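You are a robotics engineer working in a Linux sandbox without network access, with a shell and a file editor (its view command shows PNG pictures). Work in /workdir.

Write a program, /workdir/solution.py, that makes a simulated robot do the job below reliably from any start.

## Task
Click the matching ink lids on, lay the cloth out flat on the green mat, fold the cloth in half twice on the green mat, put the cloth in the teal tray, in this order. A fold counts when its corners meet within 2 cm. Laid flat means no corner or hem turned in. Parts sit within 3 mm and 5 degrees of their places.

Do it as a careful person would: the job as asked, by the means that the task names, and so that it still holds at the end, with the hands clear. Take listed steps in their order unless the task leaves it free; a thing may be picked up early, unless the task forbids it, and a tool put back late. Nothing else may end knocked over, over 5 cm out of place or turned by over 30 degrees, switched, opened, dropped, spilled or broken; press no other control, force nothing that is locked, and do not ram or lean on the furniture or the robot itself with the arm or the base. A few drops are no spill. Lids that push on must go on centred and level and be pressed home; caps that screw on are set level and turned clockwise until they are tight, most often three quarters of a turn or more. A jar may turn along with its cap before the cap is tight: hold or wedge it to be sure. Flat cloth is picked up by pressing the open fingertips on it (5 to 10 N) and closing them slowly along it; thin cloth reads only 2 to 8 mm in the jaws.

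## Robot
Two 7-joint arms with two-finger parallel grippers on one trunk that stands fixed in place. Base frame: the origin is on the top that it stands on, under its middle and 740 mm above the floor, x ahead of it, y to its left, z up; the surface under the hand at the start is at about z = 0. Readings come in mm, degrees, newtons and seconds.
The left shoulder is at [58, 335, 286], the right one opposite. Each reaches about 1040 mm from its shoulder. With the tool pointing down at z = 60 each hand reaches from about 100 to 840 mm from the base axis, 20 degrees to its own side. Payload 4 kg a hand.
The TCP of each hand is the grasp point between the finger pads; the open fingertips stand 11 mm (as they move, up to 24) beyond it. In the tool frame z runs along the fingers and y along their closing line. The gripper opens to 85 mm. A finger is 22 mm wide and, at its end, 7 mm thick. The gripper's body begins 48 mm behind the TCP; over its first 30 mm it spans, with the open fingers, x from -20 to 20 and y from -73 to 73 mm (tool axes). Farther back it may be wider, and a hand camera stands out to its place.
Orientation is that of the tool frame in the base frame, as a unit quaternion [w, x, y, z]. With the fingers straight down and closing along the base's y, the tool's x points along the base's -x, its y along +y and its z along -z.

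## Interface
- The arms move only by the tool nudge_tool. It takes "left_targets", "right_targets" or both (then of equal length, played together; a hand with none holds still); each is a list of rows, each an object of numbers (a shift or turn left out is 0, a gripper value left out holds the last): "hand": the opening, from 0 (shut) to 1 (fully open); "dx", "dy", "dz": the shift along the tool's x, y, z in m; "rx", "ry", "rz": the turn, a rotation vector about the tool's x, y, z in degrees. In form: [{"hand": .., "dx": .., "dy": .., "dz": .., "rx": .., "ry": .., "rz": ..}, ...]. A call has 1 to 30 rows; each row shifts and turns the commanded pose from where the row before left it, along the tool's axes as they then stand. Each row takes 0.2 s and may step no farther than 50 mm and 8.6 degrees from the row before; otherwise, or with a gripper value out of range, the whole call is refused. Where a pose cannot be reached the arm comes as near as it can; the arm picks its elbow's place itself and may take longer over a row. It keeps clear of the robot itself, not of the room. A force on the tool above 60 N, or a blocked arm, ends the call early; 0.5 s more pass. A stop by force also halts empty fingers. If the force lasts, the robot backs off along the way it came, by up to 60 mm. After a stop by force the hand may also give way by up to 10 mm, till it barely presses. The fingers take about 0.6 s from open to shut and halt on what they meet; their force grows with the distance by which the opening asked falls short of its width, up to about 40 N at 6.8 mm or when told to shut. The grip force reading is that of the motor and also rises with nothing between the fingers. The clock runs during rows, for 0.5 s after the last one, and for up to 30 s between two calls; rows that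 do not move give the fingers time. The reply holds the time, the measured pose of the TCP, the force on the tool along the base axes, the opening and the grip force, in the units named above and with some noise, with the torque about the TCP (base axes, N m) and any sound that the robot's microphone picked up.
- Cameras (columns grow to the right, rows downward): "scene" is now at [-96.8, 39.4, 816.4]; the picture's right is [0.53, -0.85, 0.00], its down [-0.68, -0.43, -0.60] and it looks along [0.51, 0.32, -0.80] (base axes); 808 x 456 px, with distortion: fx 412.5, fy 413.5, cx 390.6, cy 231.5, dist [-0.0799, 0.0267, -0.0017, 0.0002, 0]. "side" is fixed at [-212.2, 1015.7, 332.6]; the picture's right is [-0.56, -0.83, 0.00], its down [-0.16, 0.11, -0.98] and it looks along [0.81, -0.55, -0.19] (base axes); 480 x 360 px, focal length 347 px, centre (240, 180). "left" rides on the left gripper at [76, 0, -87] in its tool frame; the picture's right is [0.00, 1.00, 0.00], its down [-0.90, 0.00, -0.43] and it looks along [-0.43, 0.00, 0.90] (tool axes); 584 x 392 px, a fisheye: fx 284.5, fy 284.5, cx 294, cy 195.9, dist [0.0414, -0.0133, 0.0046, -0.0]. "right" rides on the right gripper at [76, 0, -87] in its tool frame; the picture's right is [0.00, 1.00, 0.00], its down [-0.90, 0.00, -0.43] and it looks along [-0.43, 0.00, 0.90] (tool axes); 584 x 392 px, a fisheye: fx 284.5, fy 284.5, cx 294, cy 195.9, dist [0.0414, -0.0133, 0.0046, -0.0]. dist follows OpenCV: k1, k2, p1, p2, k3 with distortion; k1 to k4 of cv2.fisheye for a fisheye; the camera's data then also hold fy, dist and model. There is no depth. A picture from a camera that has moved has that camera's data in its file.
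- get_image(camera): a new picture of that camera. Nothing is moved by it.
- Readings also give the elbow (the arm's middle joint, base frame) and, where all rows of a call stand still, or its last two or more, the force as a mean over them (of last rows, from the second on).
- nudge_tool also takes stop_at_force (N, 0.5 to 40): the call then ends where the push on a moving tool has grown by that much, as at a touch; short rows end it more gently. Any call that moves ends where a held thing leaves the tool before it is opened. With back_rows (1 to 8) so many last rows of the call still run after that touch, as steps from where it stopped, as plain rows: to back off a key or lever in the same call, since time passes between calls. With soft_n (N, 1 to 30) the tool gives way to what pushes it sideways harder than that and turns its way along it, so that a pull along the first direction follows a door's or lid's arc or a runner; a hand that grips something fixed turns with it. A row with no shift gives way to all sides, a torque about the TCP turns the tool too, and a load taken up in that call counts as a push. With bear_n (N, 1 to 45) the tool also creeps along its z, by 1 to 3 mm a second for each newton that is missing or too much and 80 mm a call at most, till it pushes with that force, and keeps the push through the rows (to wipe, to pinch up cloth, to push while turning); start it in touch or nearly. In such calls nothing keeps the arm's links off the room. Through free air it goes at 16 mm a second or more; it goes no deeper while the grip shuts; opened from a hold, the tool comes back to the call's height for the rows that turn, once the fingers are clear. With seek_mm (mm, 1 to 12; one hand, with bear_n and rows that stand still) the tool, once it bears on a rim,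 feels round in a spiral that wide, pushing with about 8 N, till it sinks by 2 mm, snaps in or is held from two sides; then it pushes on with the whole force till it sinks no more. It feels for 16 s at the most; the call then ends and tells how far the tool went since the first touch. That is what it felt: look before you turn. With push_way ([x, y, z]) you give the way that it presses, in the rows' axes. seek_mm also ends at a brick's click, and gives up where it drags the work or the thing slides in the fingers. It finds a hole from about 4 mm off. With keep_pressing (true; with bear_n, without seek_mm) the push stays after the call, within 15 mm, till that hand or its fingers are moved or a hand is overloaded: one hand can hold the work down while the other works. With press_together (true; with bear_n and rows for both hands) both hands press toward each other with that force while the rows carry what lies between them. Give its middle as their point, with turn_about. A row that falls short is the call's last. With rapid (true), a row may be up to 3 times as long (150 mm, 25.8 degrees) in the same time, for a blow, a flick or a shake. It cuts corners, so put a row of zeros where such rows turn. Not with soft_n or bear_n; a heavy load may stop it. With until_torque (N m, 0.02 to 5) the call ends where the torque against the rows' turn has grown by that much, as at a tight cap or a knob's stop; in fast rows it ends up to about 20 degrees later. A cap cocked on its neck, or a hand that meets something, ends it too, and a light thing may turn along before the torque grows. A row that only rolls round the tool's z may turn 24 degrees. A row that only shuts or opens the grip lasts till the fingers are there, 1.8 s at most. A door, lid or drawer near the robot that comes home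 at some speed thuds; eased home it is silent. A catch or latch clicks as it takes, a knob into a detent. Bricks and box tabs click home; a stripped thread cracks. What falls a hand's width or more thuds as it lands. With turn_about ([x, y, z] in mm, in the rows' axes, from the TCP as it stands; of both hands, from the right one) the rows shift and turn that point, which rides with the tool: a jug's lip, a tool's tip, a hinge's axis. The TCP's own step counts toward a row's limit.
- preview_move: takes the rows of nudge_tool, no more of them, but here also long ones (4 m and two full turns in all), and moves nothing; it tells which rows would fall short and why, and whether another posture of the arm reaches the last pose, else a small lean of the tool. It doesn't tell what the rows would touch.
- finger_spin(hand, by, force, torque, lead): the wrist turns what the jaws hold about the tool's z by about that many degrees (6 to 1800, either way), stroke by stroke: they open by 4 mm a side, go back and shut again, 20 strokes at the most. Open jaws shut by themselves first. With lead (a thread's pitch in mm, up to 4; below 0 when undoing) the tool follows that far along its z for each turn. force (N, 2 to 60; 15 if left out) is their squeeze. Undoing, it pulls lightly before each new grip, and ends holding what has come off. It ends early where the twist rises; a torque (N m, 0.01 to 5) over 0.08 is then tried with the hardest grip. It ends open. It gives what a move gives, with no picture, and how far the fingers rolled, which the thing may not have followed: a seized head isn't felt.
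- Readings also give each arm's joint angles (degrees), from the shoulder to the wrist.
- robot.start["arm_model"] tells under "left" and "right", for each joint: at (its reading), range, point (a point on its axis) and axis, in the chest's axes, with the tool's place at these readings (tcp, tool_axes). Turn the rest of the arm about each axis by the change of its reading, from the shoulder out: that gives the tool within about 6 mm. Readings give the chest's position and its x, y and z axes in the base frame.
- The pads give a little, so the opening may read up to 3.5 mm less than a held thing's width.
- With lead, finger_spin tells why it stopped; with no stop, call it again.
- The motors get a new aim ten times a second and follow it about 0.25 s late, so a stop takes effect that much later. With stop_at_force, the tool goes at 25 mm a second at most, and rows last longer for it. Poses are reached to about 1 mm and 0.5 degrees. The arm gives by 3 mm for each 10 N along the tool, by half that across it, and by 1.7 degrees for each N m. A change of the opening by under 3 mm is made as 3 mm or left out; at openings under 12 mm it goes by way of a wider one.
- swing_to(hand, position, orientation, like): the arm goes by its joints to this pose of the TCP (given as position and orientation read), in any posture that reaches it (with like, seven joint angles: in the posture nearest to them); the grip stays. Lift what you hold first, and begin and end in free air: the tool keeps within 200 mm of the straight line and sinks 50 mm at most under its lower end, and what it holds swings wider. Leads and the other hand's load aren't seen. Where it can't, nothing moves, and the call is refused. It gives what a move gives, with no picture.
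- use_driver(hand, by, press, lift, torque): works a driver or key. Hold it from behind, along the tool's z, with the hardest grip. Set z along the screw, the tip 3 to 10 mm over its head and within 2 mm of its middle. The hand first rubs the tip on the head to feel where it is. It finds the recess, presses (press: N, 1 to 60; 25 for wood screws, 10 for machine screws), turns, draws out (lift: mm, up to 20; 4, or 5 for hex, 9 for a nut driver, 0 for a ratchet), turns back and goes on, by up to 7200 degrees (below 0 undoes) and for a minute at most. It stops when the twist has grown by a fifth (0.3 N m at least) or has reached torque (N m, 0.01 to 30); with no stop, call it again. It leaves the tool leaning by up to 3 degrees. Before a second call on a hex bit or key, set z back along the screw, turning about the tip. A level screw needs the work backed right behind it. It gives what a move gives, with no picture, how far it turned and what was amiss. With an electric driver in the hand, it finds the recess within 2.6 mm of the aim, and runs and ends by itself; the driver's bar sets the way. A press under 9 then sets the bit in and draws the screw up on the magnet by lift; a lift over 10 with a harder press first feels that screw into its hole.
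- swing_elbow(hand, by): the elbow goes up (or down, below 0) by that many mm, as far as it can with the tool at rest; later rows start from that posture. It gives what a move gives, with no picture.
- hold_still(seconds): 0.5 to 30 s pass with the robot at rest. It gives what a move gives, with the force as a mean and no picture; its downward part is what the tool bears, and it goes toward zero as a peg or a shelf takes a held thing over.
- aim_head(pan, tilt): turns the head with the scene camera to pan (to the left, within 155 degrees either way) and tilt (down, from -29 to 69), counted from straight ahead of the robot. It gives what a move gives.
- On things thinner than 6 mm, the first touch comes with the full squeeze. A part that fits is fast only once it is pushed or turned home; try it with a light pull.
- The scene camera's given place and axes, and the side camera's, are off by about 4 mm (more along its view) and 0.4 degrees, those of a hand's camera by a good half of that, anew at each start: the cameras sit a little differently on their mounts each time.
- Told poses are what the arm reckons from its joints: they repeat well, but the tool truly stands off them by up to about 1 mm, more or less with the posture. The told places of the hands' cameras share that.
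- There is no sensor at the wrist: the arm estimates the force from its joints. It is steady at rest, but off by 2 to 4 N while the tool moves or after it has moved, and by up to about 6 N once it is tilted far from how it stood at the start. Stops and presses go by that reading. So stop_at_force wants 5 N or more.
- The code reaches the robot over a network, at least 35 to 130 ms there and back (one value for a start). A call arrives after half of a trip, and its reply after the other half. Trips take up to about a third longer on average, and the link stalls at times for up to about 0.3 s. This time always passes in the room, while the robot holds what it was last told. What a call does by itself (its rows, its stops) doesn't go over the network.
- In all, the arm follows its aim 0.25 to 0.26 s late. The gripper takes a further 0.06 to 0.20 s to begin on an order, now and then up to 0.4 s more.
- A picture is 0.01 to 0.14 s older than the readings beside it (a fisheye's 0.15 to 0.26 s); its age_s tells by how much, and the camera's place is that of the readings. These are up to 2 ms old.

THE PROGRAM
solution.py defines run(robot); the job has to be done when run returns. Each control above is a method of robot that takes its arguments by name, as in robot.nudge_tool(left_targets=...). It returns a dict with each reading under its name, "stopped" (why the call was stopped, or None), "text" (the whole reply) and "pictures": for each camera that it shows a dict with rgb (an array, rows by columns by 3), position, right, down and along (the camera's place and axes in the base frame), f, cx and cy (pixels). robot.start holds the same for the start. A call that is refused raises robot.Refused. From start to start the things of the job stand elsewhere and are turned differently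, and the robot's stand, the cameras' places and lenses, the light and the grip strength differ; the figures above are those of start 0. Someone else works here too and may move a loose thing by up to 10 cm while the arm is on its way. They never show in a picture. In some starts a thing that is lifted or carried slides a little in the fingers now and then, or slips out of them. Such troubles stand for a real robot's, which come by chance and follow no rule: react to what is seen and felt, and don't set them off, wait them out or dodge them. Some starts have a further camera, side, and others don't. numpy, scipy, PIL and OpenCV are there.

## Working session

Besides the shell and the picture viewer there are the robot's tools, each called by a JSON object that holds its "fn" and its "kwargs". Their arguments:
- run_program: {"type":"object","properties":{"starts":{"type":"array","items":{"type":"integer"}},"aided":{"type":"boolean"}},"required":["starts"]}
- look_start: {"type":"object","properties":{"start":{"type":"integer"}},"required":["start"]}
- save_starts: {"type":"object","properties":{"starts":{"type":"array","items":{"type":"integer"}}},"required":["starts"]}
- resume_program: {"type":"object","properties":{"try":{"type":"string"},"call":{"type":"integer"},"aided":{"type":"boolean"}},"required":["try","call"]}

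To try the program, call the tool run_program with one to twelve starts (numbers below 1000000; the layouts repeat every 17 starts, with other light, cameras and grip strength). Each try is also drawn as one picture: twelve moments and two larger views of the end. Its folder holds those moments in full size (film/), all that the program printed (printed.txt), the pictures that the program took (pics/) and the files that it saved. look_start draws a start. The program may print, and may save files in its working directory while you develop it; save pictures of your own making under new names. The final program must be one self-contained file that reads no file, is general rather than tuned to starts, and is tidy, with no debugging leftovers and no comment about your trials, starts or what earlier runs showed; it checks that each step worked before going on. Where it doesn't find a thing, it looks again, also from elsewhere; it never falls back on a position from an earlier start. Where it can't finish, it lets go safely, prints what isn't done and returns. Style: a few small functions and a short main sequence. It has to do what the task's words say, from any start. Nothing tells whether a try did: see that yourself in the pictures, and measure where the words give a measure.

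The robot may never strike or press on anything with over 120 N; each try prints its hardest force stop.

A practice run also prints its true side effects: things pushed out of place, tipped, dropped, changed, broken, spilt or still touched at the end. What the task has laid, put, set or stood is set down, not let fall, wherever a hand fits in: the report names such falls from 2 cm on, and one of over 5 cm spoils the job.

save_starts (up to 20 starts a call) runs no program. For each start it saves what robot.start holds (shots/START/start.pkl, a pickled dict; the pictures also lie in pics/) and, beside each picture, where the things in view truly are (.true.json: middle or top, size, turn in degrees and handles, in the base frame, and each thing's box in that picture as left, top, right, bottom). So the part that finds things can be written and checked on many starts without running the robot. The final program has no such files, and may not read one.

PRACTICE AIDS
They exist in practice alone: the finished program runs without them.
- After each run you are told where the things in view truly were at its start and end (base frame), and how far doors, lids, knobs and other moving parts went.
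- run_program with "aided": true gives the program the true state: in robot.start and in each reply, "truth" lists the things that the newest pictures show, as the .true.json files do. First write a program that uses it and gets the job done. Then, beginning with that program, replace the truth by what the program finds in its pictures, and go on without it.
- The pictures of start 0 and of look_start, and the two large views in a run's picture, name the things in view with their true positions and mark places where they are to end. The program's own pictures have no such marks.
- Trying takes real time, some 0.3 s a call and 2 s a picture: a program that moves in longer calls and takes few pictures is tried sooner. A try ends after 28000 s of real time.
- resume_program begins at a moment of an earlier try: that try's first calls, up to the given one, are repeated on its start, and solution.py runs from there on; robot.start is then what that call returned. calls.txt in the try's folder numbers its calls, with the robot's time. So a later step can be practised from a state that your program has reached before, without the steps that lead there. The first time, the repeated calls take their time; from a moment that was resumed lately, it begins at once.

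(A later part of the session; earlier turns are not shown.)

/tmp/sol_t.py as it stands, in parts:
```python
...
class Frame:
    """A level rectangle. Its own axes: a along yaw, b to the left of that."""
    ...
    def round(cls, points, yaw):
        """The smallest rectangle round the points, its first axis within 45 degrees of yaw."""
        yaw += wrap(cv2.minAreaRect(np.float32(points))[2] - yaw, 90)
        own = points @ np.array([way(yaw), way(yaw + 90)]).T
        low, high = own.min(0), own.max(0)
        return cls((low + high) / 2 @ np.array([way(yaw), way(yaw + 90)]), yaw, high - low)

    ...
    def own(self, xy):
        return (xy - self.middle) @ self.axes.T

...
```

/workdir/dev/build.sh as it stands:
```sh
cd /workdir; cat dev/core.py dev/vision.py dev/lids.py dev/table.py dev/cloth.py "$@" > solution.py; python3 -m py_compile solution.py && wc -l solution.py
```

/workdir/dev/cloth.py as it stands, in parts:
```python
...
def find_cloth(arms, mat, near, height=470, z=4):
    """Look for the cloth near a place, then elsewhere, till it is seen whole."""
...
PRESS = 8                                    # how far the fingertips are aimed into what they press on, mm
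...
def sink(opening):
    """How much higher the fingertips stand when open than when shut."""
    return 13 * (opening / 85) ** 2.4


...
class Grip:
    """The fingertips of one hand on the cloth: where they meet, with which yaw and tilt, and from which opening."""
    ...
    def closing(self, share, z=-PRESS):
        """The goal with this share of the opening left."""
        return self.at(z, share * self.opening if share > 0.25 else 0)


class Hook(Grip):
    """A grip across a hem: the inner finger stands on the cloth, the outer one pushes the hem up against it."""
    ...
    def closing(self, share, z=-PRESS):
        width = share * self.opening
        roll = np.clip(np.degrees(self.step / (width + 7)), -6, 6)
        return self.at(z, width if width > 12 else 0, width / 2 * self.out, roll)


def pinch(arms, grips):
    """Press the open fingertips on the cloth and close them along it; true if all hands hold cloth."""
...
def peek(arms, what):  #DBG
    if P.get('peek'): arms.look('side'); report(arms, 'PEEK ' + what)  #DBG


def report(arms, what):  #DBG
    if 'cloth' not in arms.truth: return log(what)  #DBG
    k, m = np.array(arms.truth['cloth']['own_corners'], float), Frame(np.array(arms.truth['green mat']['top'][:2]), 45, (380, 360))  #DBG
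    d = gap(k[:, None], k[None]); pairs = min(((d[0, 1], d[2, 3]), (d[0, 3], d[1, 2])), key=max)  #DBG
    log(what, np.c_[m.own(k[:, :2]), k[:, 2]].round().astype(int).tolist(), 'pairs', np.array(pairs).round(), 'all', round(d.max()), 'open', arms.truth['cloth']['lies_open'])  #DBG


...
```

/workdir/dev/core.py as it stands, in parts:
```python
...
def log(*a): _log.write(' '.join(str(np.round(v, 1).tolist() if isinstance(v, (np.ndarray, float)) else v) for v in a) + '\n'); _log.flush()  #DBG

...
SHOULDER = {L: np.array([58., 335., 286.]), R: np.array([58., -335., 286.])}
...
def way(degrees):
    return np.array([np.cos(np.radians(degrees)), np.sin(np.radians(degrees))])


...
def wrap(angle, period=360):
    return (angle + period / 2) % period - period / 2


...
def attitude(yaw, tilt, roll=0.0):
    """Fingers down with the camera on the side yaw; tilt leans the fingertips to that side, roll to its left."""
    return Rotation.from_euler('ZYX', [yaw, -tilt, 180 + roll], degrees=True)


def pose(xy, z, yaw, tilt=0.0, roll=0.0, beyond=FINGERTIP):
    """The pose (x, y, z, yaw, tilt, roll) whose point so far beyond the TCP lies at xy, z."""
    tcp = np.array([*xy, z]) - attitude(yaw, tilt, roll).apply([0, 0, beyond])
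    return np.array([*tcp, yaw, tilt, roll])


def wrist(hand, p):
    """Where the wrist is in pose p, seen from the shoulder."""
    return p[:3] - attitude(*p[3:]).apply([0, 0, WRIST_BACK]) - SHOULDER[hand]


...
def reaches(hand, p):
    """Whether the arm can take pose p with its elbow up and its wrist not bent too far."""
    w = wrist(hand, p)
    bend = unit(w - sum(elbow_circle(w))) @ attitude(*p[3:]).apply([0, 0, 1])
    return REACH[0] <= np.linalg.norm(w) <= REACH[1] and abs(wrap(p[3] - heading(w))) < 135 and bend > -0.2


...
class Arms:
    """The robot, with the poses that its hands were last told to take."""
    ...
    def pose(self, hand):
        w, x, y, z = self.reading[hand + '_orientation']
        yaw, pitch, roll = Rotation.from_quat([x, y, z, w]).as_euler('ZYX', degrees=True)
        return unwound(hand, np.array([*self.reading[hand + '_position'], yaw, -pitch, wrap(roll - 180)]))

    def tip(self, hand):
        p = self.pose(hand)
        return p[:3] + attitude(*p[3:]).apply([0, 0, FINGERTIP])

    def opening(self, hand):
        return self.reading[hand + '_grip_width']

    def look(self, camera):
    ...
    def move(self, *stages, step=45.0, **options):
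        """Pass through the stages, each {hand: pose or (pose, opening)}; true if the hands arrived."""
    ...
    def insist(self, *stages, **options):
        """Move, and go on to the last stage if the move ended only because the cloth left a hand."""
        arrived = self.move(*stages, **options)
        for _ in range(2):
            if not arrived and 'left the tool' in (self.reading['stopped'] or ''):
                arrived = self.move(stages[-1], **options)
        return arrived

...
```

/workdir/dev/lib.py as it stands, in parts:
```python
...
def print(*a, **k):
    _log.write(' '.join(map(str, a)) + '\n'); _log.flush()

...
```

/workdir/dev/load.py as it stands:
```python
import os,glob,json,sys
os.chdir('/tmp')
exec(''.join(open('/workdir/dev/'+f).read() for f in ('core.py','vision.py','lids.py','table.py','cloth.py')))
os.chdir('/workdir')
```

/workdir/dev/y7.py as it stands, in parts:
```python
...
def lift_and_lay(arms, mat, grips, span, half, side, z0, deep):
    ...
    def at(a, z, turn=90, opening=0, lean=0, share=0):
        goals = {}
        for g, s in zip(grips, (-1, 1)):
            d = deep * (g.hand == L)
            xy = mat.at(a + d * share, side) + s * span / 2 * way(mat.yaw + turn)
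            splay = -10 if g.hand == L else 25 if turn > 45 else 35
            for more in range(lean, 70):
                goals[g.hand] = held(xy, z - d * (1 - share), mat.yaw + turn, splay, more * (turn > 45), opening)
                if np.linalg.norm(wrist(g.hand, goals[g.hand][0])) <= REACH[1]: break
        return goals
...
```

View /tmp/a.png

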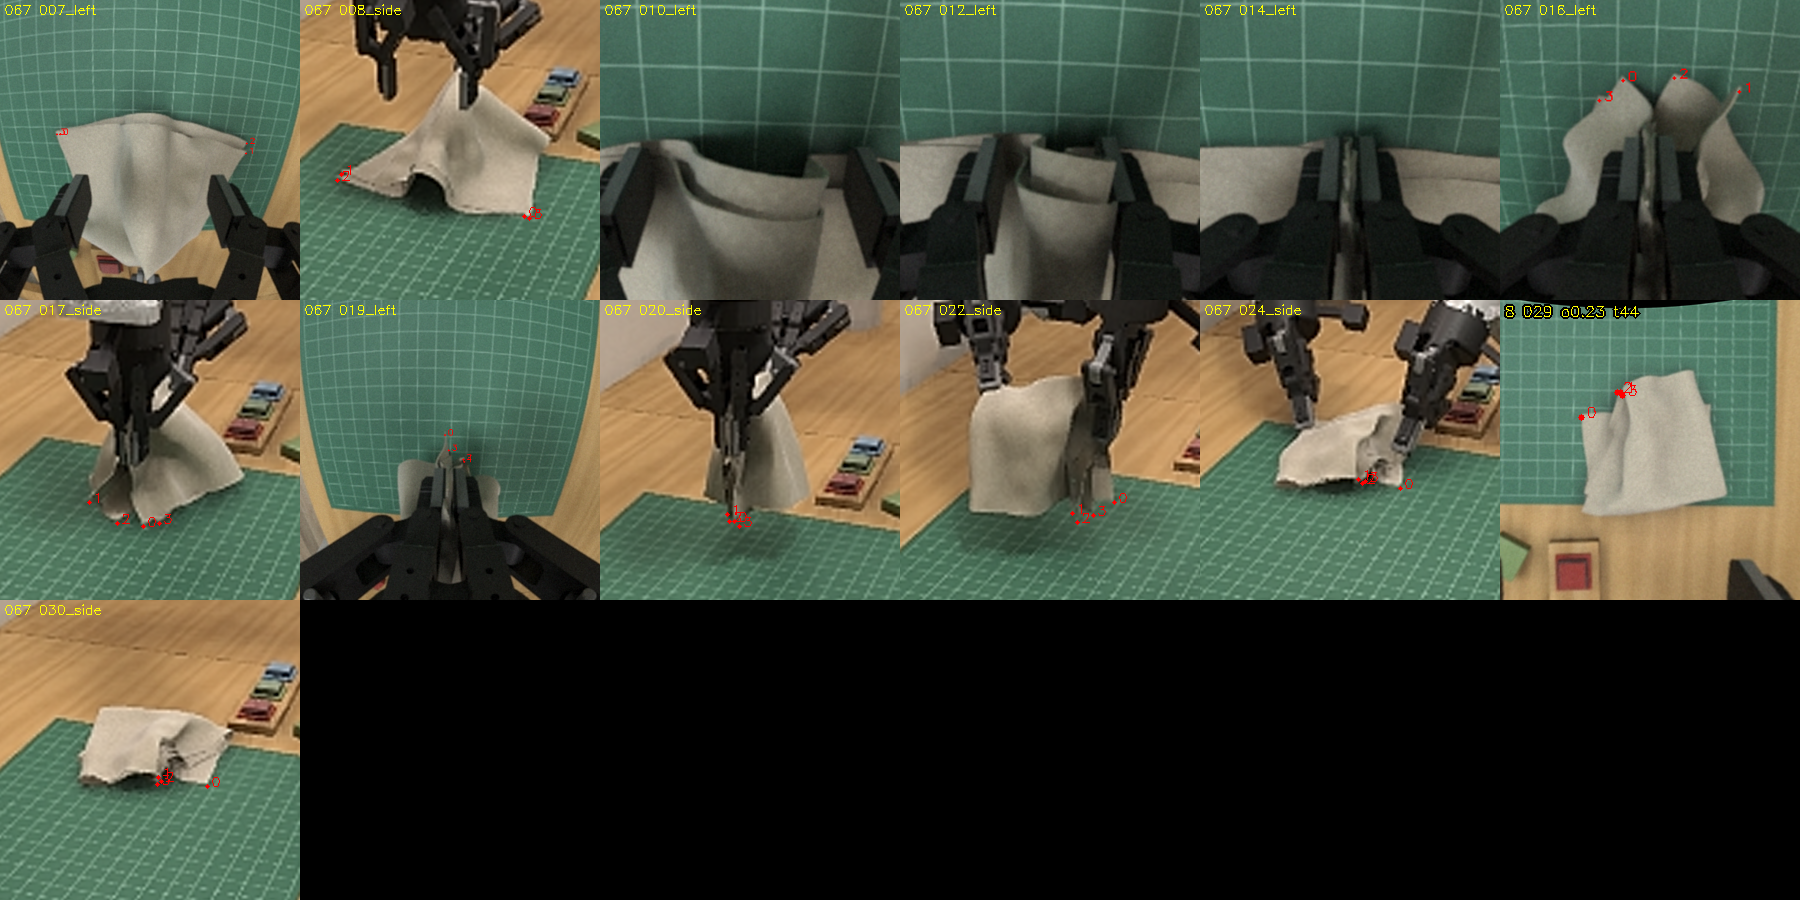

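```bash
cd /workdir; cat > dev/y8.py <<'E'


P = dict(peek=True, rise=75, tips=12, deepL=52, deepR=30, level=8, inset=20)
def held(xy, z, bar, splay, lean, opening=0):
    """Fingertips at xy, their lowest corner at z; the tool tilted along the bar, then leant about it."""
    turn = Rotation.from_rotvec(np.r_[way(bar), 0] * -lean, degrees=True) * attitude(bar, splay)
    low = np.abs(turn.as_matrix()[2, :2]) @ (11, opening / 2 + 6)
    turned, pitch, roll = turn.as_euler('ZYX', degrees=True)
    return pose(xy, z + low - sink(opening), turned, -pitch, wrap(roll - 180)), opening

def run(robot):
    arms = Arms(robot); arms.look('scene')
    mat = Frame(np.array(arms.truth['green mat']['top'][:2]), 45, (380, 360))
    report(arms, 'STAGE')
    r, l = Grip(R, mat.at(-155, -8), 45, 42, 56, 4), Grip(L, mat.at(-36, -8), 47, -18, 70, 4)
    arms.move({L: l.at(110, 70)})
    pinch(arms, [r])
    arms.insist({R: r.at(P['rise'], 0, 8 * way(45))}, step=15); arms.look(L); peek(arms, 'tent')
    at = lambda share, z=P['tips'] - 4: {L: l.closing(share, z)}
    arms.move(at(1, 60), at(1), step=25); arms.look(L)
    arms.insist(*map(at, (0.9, 0.8, 0.7, 0.6, 0.5))); arms.look(L)
    arms.insist(*map(at, (0.4, 0.3, 0.2, 0.1, 0, 0))); arms.look(L); log('GRIP', arms.opening(R), arms.opening(L), l.tilt)
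    for _ in range(3):
        if arms.opening(L) < 6: break
        arms.insist({L: l.at(P['tips'] - 4, 20)}); arms.insist(at(0)); arms.look(L); log('GRIP again', arms.opening(L))
    span = np.linalg.norm(np.subtract(arms.tip(R), arms.tip(L)))
    span = np.sqrt(span ** 2 - (P['deepL'] - P['deepR']) ** 2); log('NOTE span', span)
    free = {R: 137 - P['deepR'], L: 137 - P['deepL']}
    def at(hem, out, up, z=0, lean=0, opening=0):
        return {hand: held(mat.at(a, hem - out * free[hand]), 2 + up * free[hand] + z, mat.yaw, tilt, -lean, opening)
                for hand, a, tilt in ((R, -155, 42), (L, -155 + span, P['level']))}
    arms.insist(at(-8, 0, 1, -35), step=15); arms.look(L); peek(arms, 'low')
    arms.insist(at(-8, 0, 1, 25), step=20); arms.look(L); peek(arms, 'up')
    arms.insist(at(160, 0, 1, 25, 12), step=30); peek(arms, 'hang')
    arms.insist(at(155, 0, 1, 6, 12), at(120, 0.25, 0.85, 0, 15), step=14); peek(arms, 'touch'); arms.look(L)
    arms.insist(at(100, 0.6, 0.55, 0, 25), at(95, 0.9, 0.2, 0, 45), at(95, 1, 0, 8, 45), step=14); peek(arms, 'down'); arms.look(L)
    arms.insist(at(95, 1, 0, 8, 45, 24))
    arms.insist(at(60, 1, 0, 45, 45, 24), at(60, 1, 0, 120, 20, 24), step=15)
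    packet = find_cloth(arms, mat, mat.at(-100, 30), 330, 8)
    report(arms, 'STAGE PACKET'); arms.look('side')
E
bash dev/build.sh dev/y8.py;  python3 - <<'E'
exec(open('/workdir/dev/load.py').read())
exec(open('/workdir/dev/y8.py').read())
mat=Frame(np.array([677.,500]),45,(380,360))
for b,z,l in ((160,135,-12),(-8,135,0),(0,8,-45),(-40,45,-45)):
  for h,a,t in ((R,-155,42),(L,-25,8)):
    p=held(mat.at(a,b),z,45,t,l)[0]; print(h,p.round(), mat.own((wrist(h,p)+SHOULDER[h])[:2]).round(), np.linalg.norm(wrist(h,p)).round(), reaches(h,p))
E
```

```text
1098 solution.py
right [446. 490. 161.  34.  41.  16.] [-378.  108.] 707.0 True
left [547. 590. 161.  43.   8.  12.] [-71.  91.] 563.0 True
right [562. 373. 160.  45.  42.   0.] [-378.   -8.] 674.0 True
left [663. 474. 160.  45.   8.   0.] [-71.  -8.] 612.0 True
right [565. 370.  30.  13.  28.  53.] [-378. -176.] 657.0 True
left [669. 468.  30.  39.   6.  45.] [ -71. -234.] 737.0 False
right [593. 342.  67.  13.  28.  53.] [-378. -216.] 655.0 True
left [697. 440.  67.  39.   6.  45.] [ -71. -274.] 766.0 False
```

```bash
cd /workdir; python3 - <<'E'
s=open('dev/y8.py').read()
s=s.replace('''        return {hand: held(mat.at(a, hem - out * free[hand]), 2 + up * free[hand] + z, mat.yaw, tilt, -lean, opening)
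                for hand, a, tilt in ((R, -155, 42), (L, -155 + span, P['level']))}
''','''        goals = {}
        for hand, a, tilt in ((R, -155, 42), (L, -155 + span, P['level'])):
            options = (held(mat.at(a, hem + 15 * (hem > 0) - out * free[hand]), 2 + up * free[hand] + z, mat.yaw, tilt, -n, opening) for n in sorted(range(-20, 70), key=lambda n: abs(n - lean)))
            goals[hand] = next(o for o in options if reaches(hand, o[0]))
        return goals
''')
open('dev/y8.py','w').write(s)
E
bash dev/build.sh dev/y8.py
```

```text
1101 solution.py
```

{"fn": "resume_program", "kwargs": {"try": "061_start8", "call": 57, "aided": true}}

```text
start 8: the program ran to its end; ended at 192 s after 34 calls; force stops 0; side effects: none; picture: runs/068_start8/film.png
truly, at the start (base frame, mm): ink pad block middle [417.0, 302.0, 13.0], turned -133.0 degrees; red ink pad lid middle [298.0, 323.0, 8.0], turned 101.0 degrees; green ink pad lid middle [417.0, 412.0, 8.0], turned 107.0 degrees; blue ink pad lid middle [339.0, 392.0, 8.0], turned -154.0 degrees; cloth middle [592.0, 162.0, 18.0], its own corners [[632.0, 98.0, 1.0], [537.0, 74.0, 1.0], [471.0, 209.0, 1.0], [685.0, 295.0, 20.0]], 32% lying open; green mat top [677.0, 500.0, 2.0], turned -135.0 degrees; cloth tray top [893.0, 745.0, 4.0], turned -135.0 degrees
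truly, at the end (base frame, mm): ink pad block middle [417.0, 302.0, 13.0], turned -133.0 degrees; red ink pad lid middle [298.0, 323.0, 8.0], turned 101.0 degrees; green ink pad lid middle [417.0, 412.0, 8.0], turned 107.0 degrees; blue ink pad lid middle [339.0, 392.0, 8.0], turned -154.0 degrees; cloth middle [620.0, 432.0, 5.0], its own corners [[580.0, 582.0, 6.0], [763.0, 377.0, 9.0], [766.0, 385.0, 7.0], [576.0, 585.0, 4.0]], 51% lying open; green mat top [677.0, 500.0, 2.0], turned -135.0 degrees; cloth tray top [893.0, 745.0, 4.0], turned -135.0 degrees
```

```bash
cd /workdir; python3 dev/seq.py 300 068
```

```text
STAGE [[-10,126,6],[-26,-148,9],[-18,-144,7],[-11,131,4]] pairs [5.0,9.0] all 279 open 0.5
NOTE [[-1.0,-2.7,7.9]]
GRIP [(1.2,(42.0))]
PEEK tent [[-11,127,6],[-26,-148,9],[-18,-144,7],[-11,132,4]] pairs [5.0,9.0] all 280 open 0.5
GRIP 0.8 0.0 -18.0
NOTE span 130.0
PEEK low [[-11,127,6],[-26,-148,9],[-18,-144,7],[-11,132,4]] pairs [5.0,9.0] all 280 open 0.5
PEEK up [[-11,127,6],[-26,-148,9],[-18,-144,7],[-11,132,4]] pairs [5.0,9.0] all 280 open 0.5
PEEK hang [[-11,127,6],[-26,-148,9],[-18,-144,7],[-11,132,4]] pairs [5.0,9.0] all 280 open 0.5
PEEK touch [[-11,127,6],[-26,-148,9],[-18,-144,7],[-11,132,4]] pairs [5.0,9.0] all 280 open 0.5
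PEEK down [[-11,127,6],[-26,-148,9],[-18,-144,7],[-11,132,4]] pairs [5.0,9.0] all 280 open 0.5
STAGE PACKET [[-11,127,6],[-26,-148,9],[-18,-144,7],[-11,132,4]] pairs [5.0,9.0] all 280 open 0.5
```

View /tmp/a.png

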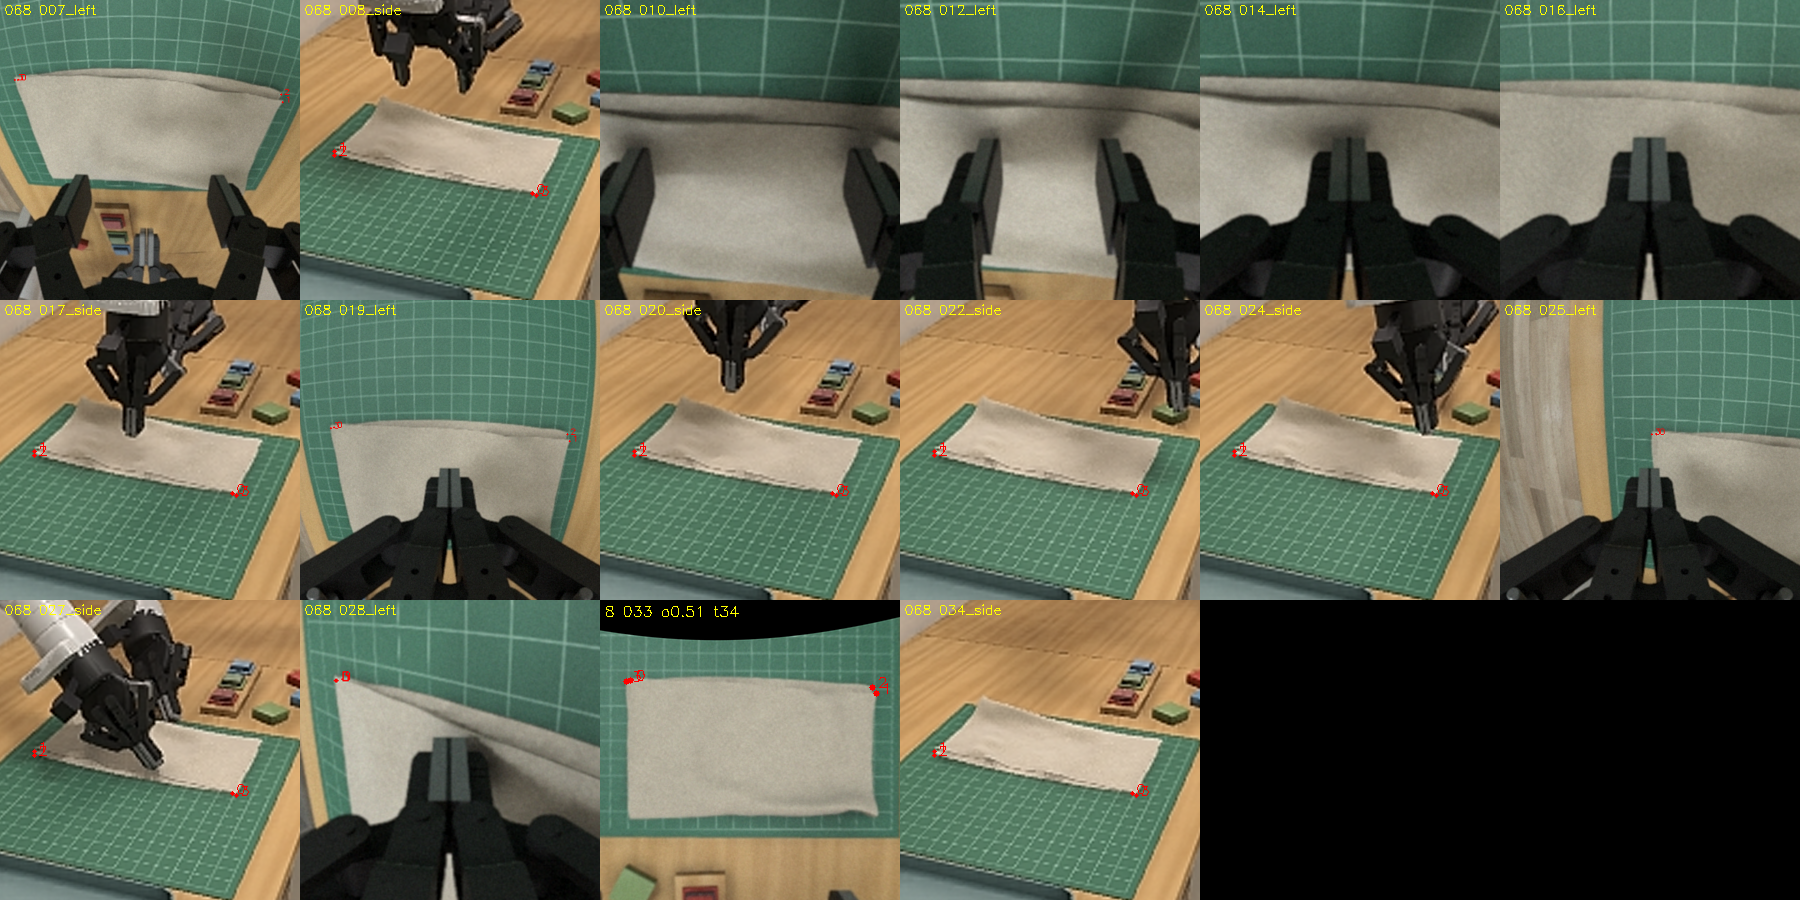

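```bash
cd /workdir; sed -i 's/-155/-146/g' dev/y8.py; sed -i "s/    pinch(arms, \[r\])/    pinch(arms, [r]); arms.look(R)/" dev/y8.py; bash dev/build.sh dev/y8.py
```

```text
1101 solution.py
```

{"fn": "resume_program", "kwargs": {"try": "061_start8", "call": 57, "aided": true}}

```text
start 8: the program ran to its end; ended at 200 s after 35 calls; force stops 0; side effects: none; picture: runs/069_start8/film.png
truly, at the start (base frame, mm): ink pad block middle [417.0, 302.0, 13.0], turned -133.0 degrees; red ink pad lid middle [298.0, 323.0, 8.0], turned 101.0 degrees; green ink pad lid middle [417.0, 412.0, 8.0], turned 107.0 degrees; blue ink pad lid middle [339.0, 392.0, 8.0], turned -154.0 degrees; cloth middle [592.0, 162.0, 18.0], its own corners [[632.0, 98.0, 1.0], [537.0, 74.0, 1.0], [471.0, 209.0, 1.0], [685.0, 295.0, 20.0]], 32% lying open; green mat top [677.0, 500.0, 2.0], turned -135.0 degrees; cloth tray top [893.0, 745.0, 4.0], turned -135.0 degrees
truly, at the end (base frame, mm): ink pad block middle [417.0, 302.0, 13.0], turned -133.0 degrees; red ink pad lid middle [298.0, 323.0, 8.0], turned 101.0 degrees; green ink pad lid middle [417.0, 412.0, 8.0], turned 107.0 degrees; blue ink pad lid middle [339.0, 392.0, 8.0], turned -154.0 degrees; cloth middle [578.0, 471.0, 10.0], its own corners [[608.0, 569.0, 5.0], [552.0, 554.0, 3.0], [556.0, 563.0, 3.0], [601.0, 573.0, 3.0]], 26% lying open; green mat top [677.0, 500.0, 2.0], turned -135.0 degrees; cloth tray top [893.0, 745.0, 4.0], turned -135.0 degrees
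```

```bash
cd /workdir; python3 dev/seq.py 300 069
```

```text
STAGE [[-10,126,6],[-26,-148,9],[-18,-144,7],[-11,131,4]] pairs [5.0,9.0] all 279 open 0.5
NOTE [[-0.4,-4.6,9.8]]
GRIP [(7.4,(42.0))]
PEEK tent [[-47,100,6],[-59,-120,4],[-47,-118,4],[-49,105,4]] pairs [6.0,12.0] all 226 open 0.3
GRIP 3.1 3.9 -18.0
NOTE span 122.1
PEEK low [[-6,45,5],[-43,-98,8],[-36,-97,10],[-9,49,3]] pairs [5.0,7.0] all 151 open 0.2
PEEK up [[-5,18,45],[-57,-50,15],[-49,-52,15],[-7,16,34]] pairs [11.0,8.0] all 91 open 0.1
PEEK hang [[-4,199,46],[-54,142,12],[-49,144,11],[-7,198,34]] pairs [12.0,6.0] all 83 open 0.1
PEEK touch [[-2,151,17],[-56,141,3],[-48,146,3],[-4,154,7]] pairs [11.0,9.0] all 56 open 0.2
PEEK down [[-1,95,5],[-50,127,3],[-41,130,3],[-1,103,3]] pairs [9.0,10.0] all 58 open 0.2
STAGE PACKET [[0,98,5],[-50,127,3],[-41,130,3],[-2,105,3]] pairs [8.0,10.0] all 58 open 0.3
```

View /tmp/a.png

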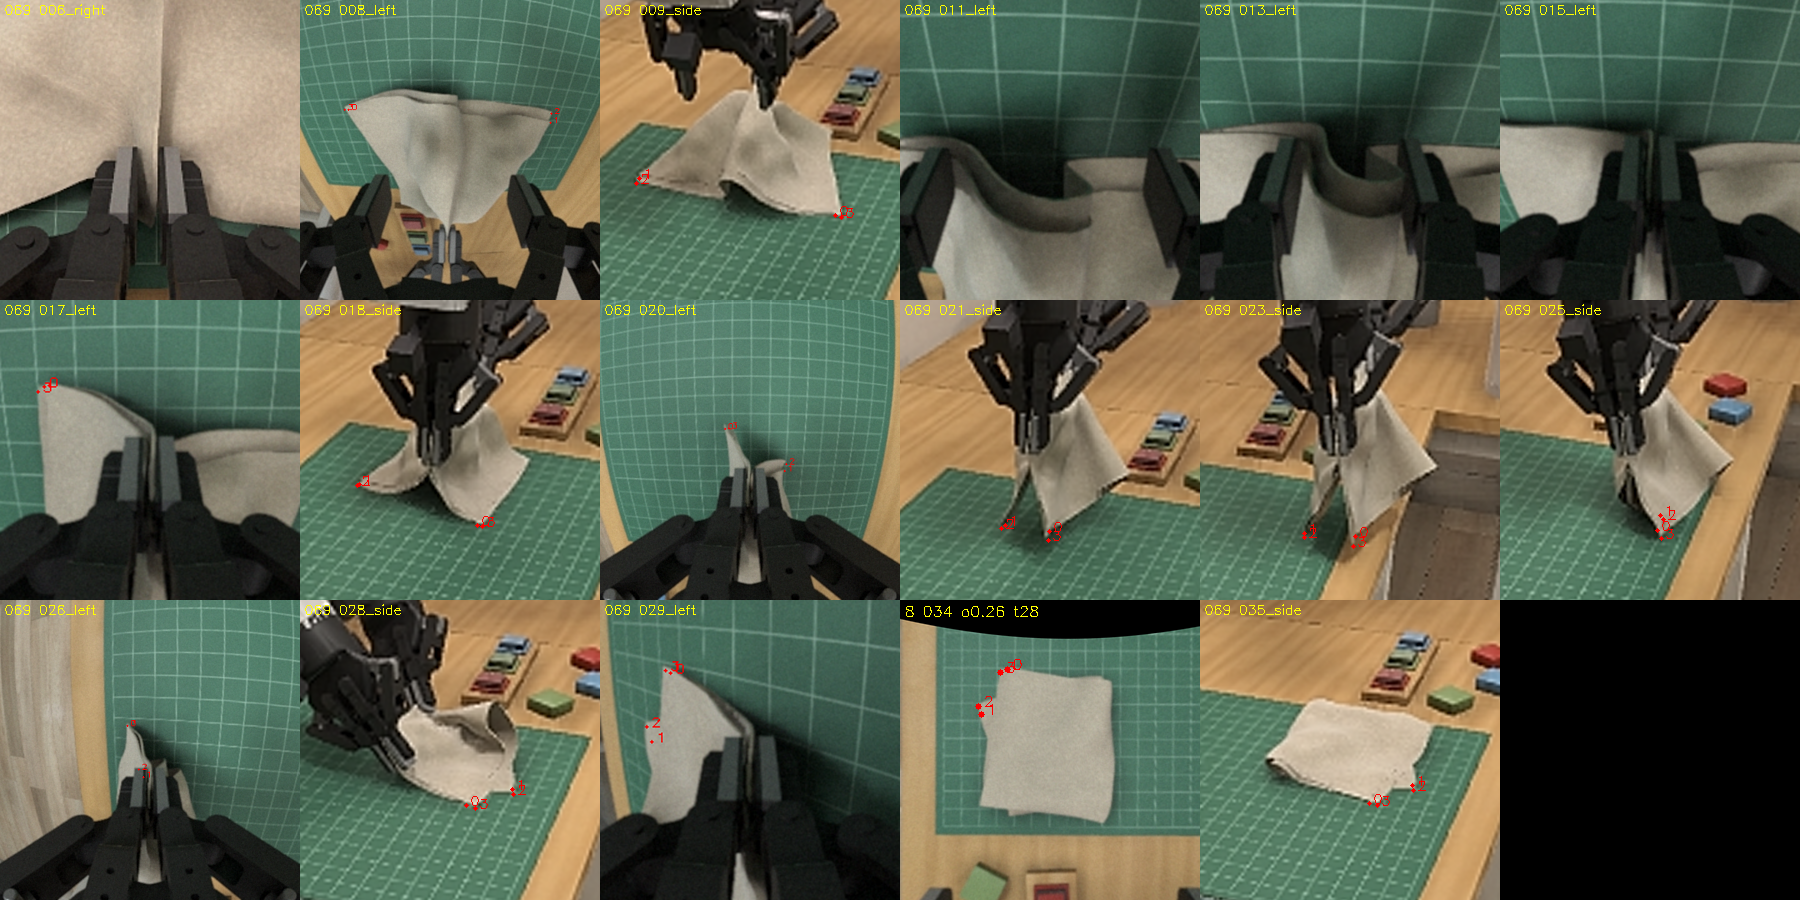

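```bash
cd /workdir; python3 - <<'E'
s=open('dev/y8.py').read()
a=s.index("    r, l = Grip(R"); b=s.index("    for _ in range(3):")
s=s[:a]+'''    r, l = Grip(R, mat.at(-152, -8), 45, 33, 56, 4), Grip(L, mat.at(-34, -8), 47, -18, 42, 4)
    at = lambda share, z=P['tips'] - 4: {L: l.closing(share, z)}
    arms.move(at(1, 110))
    pinch(arms, [r]); arms.look(R)
    arms.move(at(1, 40), at(1), step=25); arms.look(L)
    arms.insist({R: r.at(40, 0, 3 * way(45))}, step=15); arms.look(L); peek(arms, 'tent')
    arms.insist({R: r.at(P['rise'], 0, 8 * way(45))}, step=15); arms.look(L); peek(arms, 'tent')
    arms.insist(*map(at, (0.8, 0.6, 0.4, 0, 0))); arms.look(L); log('GRIP', arms.opening(R), arms.opening(L), l.tilt)
'''+s[b:]
s=s.replace('-146','-152').replace('rise=75, tips=12, deepL=52','rise=70, tips=8, deepL=42').replace("(R, -152, 42)","(R, -152, 38)")
open('dev/y8.py','w').write(s)
E
bash dev/build.sh dev/y8.py
```

```text
1101 solution.py
```

{"fn": "resume_program", "kwargs": {"try": "061_start8", "call": 57, "aided": true}}

```text
start 8: the program ran to its end; ended at 195 s after 39 calls; force stops 0; side effects: none; picture: runs/070_start8/film.png
truly, at the start (base frame, mm): ink pad block middle [417.0, 302.0, 13.0], turned -133.0 degrees; red ink pad lid middle [298.0, 323.0, 8.0], turned 101.0 degrees; green ink pad lid middle [417.0, 412.0, 8.0], turned 107.0 degrees; blue ink pad lid middle [339.0, 392.0, 8.0], turned -154.0 degrees; cloth middle [592.0, 162.0, 18.0], its own corners [[632.0, 98.0, 1.0], [537.0, 74.0, 1.0], [471.0, 209.0, 1.0], [685.0, 295.0, 20.0]], 32% lying open; green mat top [677.0, 500.0, 2.0], turned -135.0 degrees; cloth tray top [893.0, 745.0, 4.0], turned -135.0 degrees
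truly, at the end (base frame, mm): ink pad block middle [417.0, 302.0, 13.0], turned -133.0 degrees; red ink pad lid middle [298.0, 323.0, 8.0], turned 101.0 degrees; green ink pad lid middle [417.0, 412.0, 8.0], turned 107.0 degrees; blue ink pad lid middle [339.0, 392.0, 8.0], turned -154.0 degrees; cloth middle [568.0, 479.0, 7.0], its own corners [[593.0, 577.0, 6.0], [561.0, 568.0, 3.0], [562.0, 579.0, 4.0], [567.0, 584.0, 6.0]], 27% lying open; green mat top [677.0, 500.0, 2.0], turned -135.0 degrees; cloth tray top [893.0, 745.0, 4.0], turned -135.0 degrees
```

```bash
cd /workdir; python3 dev/seq.py 300 070
```

```text
STAGE [[-10,126,6],[-26,-148,9],[-18,-144,7],[-11,131,4]] pairs [5.0,9.0] all 279 open 0.5
NOTE [[-1.9,-4.8,9.5]]
GRIP [(2.7,(33.0))]
PEEK tent [[-30,121,5],[-44,-141,9],[-34,-139,9],[-32,125,3]] pairs [5.0,10.0] all 267 open 0.4
PEEK tent [[-42,115,5],[-52,-137,4],[-40,-134,5],[-44,119,3]] pairs [5.0,13.0] all 256 open 0.4
GRIP 2.7 10.1 -18.0
GRIP again 3.5
NOTE span 128.6
PEEK low [[-18,76,5],[-35,-103,8],[-28,-101,11],[-28,90,3]] pairs [17.0,8.0] all 193 open 0.3
PEEK up [[-15,29,28],[-43,-32,6],[-40,-35,9],[-24,-13,3]] pairs [49.0,6.0] all 72 open 0.1
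PEEK hang [[-14,212,30],[-40,151,6],[-40,155,8],[-28,195,4]] pairs [34.0,4.0] all 70 open 0.1
PEEK touch [[-8,164,4],[-37,160,3],[-28,173,3],[-24,187,1]] pairs [28.0,15.0] all 30 open 0.2
PEEK down [[-4,115,7],[-34,130,3],[-25,137,4],[-18,137,6]] pairs [27.0,11.0] all 34 open 0.3
STAGE PACKET [[-5,114,6],[-34,130,3],[-25,137,4],[-18,137,6]] pairs [27.0,11.0] all 33 open 0.3
```

View /tmp/a.png

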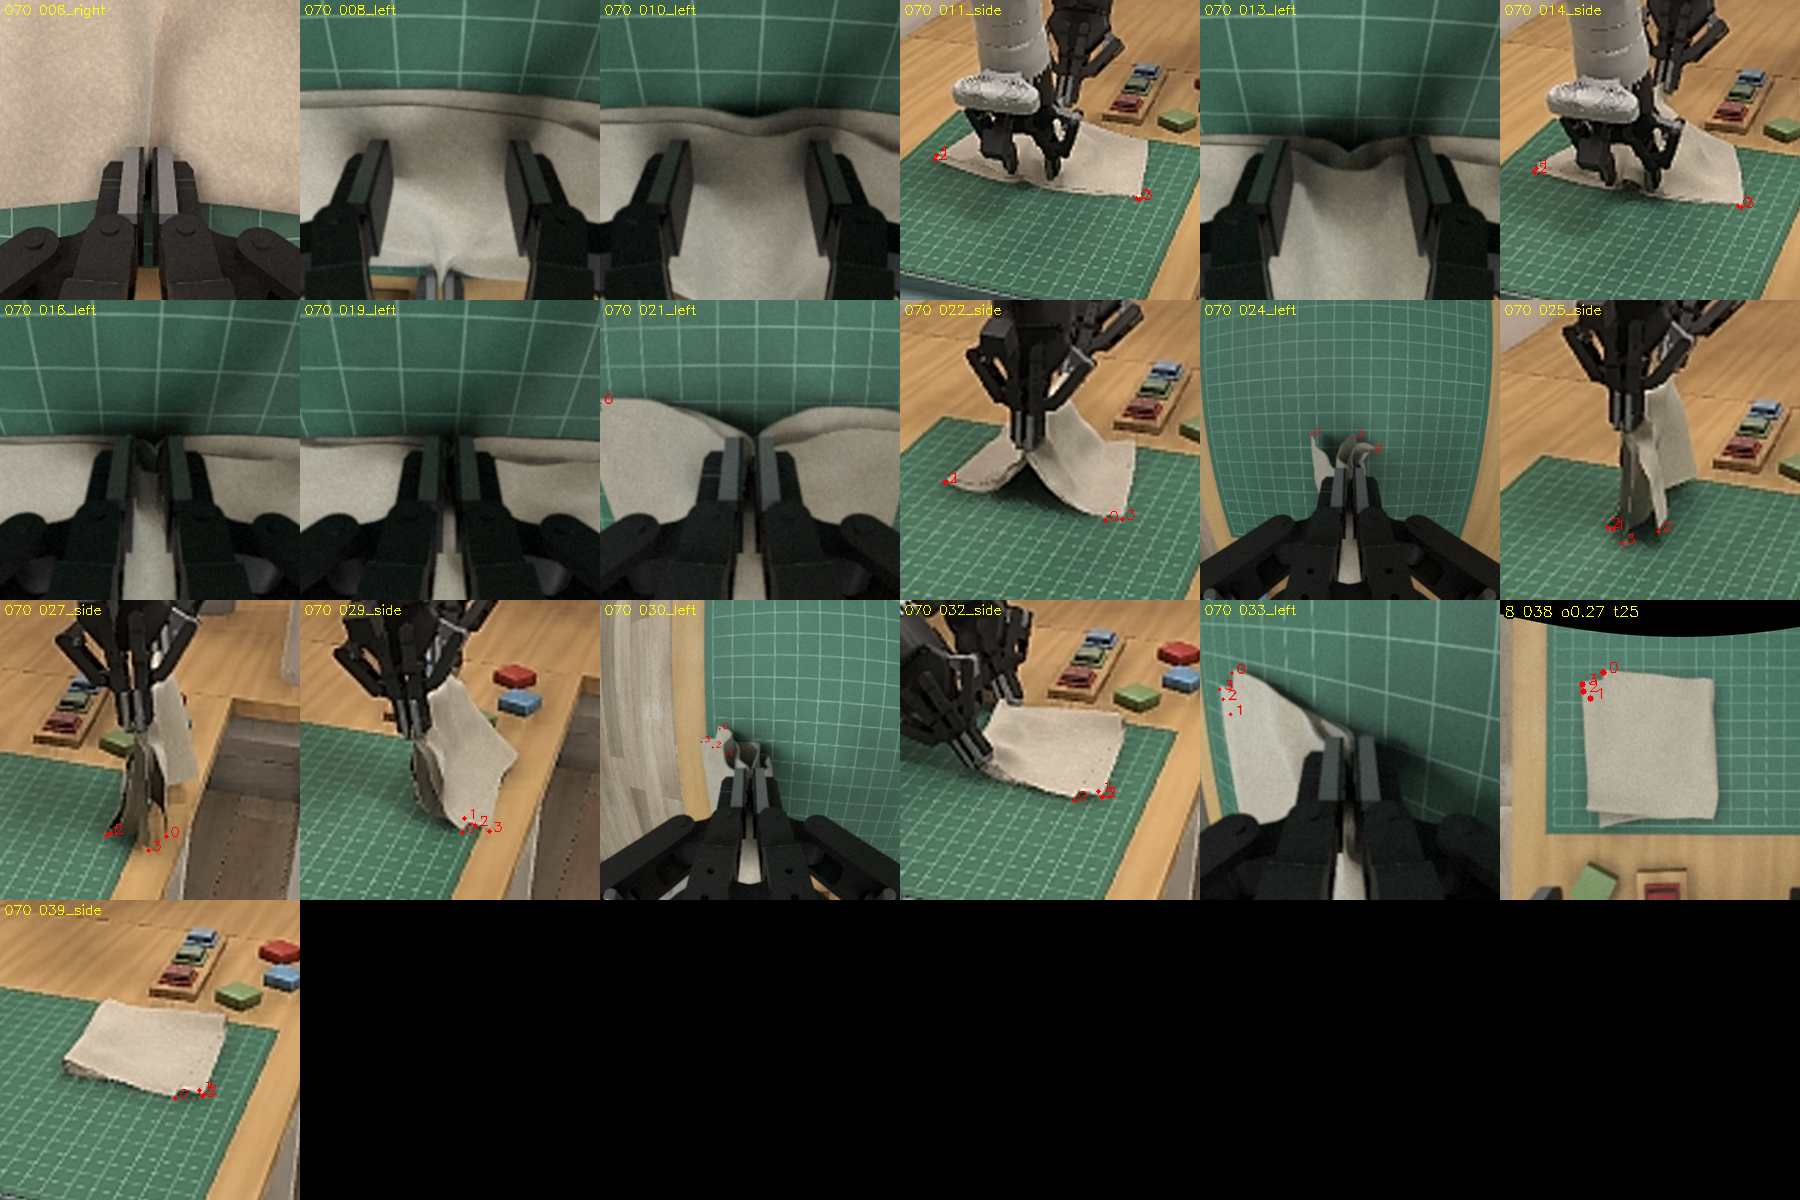

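```bash
cd /workdir; cat > dev/y9.py <<'E'


P = dict(peek=True, bite=32, lean=55)
def held(xy, z, bar, splay, lean, opening=0):
    """Fingertips at xy, their lowest corner at z; the tool tilted along the bar, then leant about it."""
    turn = Rotation.from_rotvec(np.r_[way(bar), 0] * -lean, degrees=True) * attitude(bar, splay)
    low = np.abs(turn.as_matrix()[2, :2]) @ (11, opening / 2 + 6)
    turned, pitch, roll = turn.as_euler('ZYX', degrees=True)
    return pose(xy, z + low - sink(opening), turned, -pitch, wrap(roll - 180)), opening

def run(robot):
    arms = Arms(robot); arms.look('scene')
    mat = Frame(np.array(arms.truth['green mat']['top'][:2]), 45, (380, 360))
    report(arms, 'STAGE')
    right = -way(135); bite = P['bite']
    hooks = [Hook(R, mat.at(-140, -146), right, 45, bite, 1.2), Hook(L, mat.at(-42, -147), right, 45, bite, 1.2)]
    hooks[0].tilt = 42
    log('NOTE', [h.tilt for h in hooks])
    at = lambda share, z=-PRESS: {g.hand: g.closing(share, z) for g in hooks}
    arms.move(at(1, 110), at(1, 50)); arms.move(at(1, 14), at(1), step=25); arms.look(L); arms.look(R)
    arms.insist(*map(at, np.linspace(0.9, 0, 10)), at(0)); arms.look(L); arms.look(R); log('GRIP', arms.opening(R), arms.opening(L))
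    b0, b1 = -146 + bite, 128.5 - bite + 3
    def on(share, z, lean, opening=0, b=0):
        goals = {}
        for h, a0, a1 in zip(hooks, (-140, -42), (-136, -30)):
            xy = mat.at(a0 + share * (a1 - a0), b0 + share * (b1 - b0) + b)
            options = (held(xy, z, 45, t, lean, opening) for t in range(int(h.tilt), 75))
            goals[h.hand] = next(o for o in options if reaches(h.hand, o[0]))
        return goals
    arms.insist(on(0.02, 30, 0), on(0.12, 60, 0), step=15); peek(arms, 'lift'); arms.look(L)
    arms.insist(on(0.3, 85, 5), on(0.5, 88, 20), step=15); peek(arms, 'top')
    arms.insist(on(0.72, 62, 35), on(0.9, 28, P['lean']), on(1, 9, P['lean']), step=15); peek(arms, 'end'); arms.look(L)
    arms.insist(on(1, 9, P['lean'], 16))
    arms.insist(on(1, 33, P['lean'], 16, 36), on(1, 100, 30, 16, 45), step=12); peek(arms, 'free')
    packet = find_cloth(arms, mat, mat.at(-100, 50), 330, 8)
    report(arms, 'STAGE PACKET'); arms.look('side')
E
bash dev/build.sh dev/y9.py; python3 - <<'E'
exec(open('/workdir/dev/load.py').read())
exec(open('/workdir/dev/y9.py').read())
mat=Frame(np.array([677.,500]),45,(380,360))
for b,z,l in ((100,9,55),(136,33,55),(145,100,30),(50,62,35)):
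  for h,a,t0 in ((R,-136,42),(L,-30,0)):
    t=next((t for t in range(t0,75) if reaches(h,held(mat.at(a,b),z,45,t,l)[0])),None); print(h,b,t)
E
```

```text
1094 solution.py
right 100 65
left 100 0
right 136 69
left 136 0
right 145 59
left 145 0
right 50 50
left 50 0
```

{"fn": "resume_program", "kwargs": {"try": "061_start8", "call": 57, "aided": true}}

```text
start 8: the program ran to its end; ended at 171 s after 23 calls; force stops 0; side effects: none; picture: runs/071_start8/film.png
truly, at the start (base frame, mm): ink pad block middle [417.0, 302.0, 13.0], turned -133.0 degrees; red ink pad lid middle [298.0, 323.0, 8.0], turned 101.0 degrees; green ink pad lid middle [417.0, 412.0, 8.0], turned 107.0 degrees; blue ink pad lid middle [339.0, 392.0, 8.0], turned -154.0 degrees; cloth middle [592.0, 162.0, 18.0], its own corners [[632.0, 98.0, 1.0], [537.0, 74.0, 1.0], [471.0, 209.0, 1.0], [685.0, 295.0, 20.0]], 32% lying open; green mat top [677.0, 500.0, 2.0], turned -135.0 degrees; cloth tray top [893.0, 745.0, 4.0], turned -135.0 degrees
truly, at the end (base frame, mm): ink pad block middle [417.0, 302.0, 13.0], turned -133.0 degrees; red ink pad lid middle [298.0, 323.0, 8.0], turned 101.0 degrees; green ink pad lid middle [417.0, 412.0, 8.0], turned 107.0 degrees; blue ink pad lid middle [339.0, 392.0, 8.0], turned -154.0 degrees; cloth middle [577.0, 476.0, 9.0], its own corners [[580.0, 577.0, 6.0], [578.0, 571.0, 22.0], [616.0, 419.0, 27.0], [575.0, 581.0, 4.0]], 26% lying open; green mat top [677.0, 500.0, 2.0], turned -135.0 degrees; cloth tray top [893.0, 745.0, 4.0], turned -135.0 degrees
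```

```bash
cd /workdir; python3 dev/seq.py 300 071
```

```text
STAGE [[-10,126,6],[-26,-148,9],[-18,-144,7],[-11,131,4]] pairs [5.0,9.0] all 279 open 0.5
NOTE [42,(0.0)]
GRIP 2.3 2.3
PEEK lift [[-13,119,7],[-30,-88,58],[-52,-137,3],[-15,129,4]] pairs [11.0,77.0] all 269 open 0.4
PEEK top [[-13,119,7],[-26,-8,89],[-98,-76,3],[-15,129,4]] pairs [11.0,131.0] all 221 open 0.4
PEEK end [[-13,122,5],[-23,99,13],[-101,-30,17],[-15,129,3]] pairs [7.0,151.0] all 182 open 0.3
PEEK free [[-14,123,6],[-20,120,22],[-100,-14,27],[-15,129,4]] pairs [7.0,157.0] all 169 open 0.3
STAGE PACKET [[-14,123,6],[-20,120,22],[-100,-14,27],[-15,129,4]] pairs [7.0,157.0] all 169 open 0.3
```

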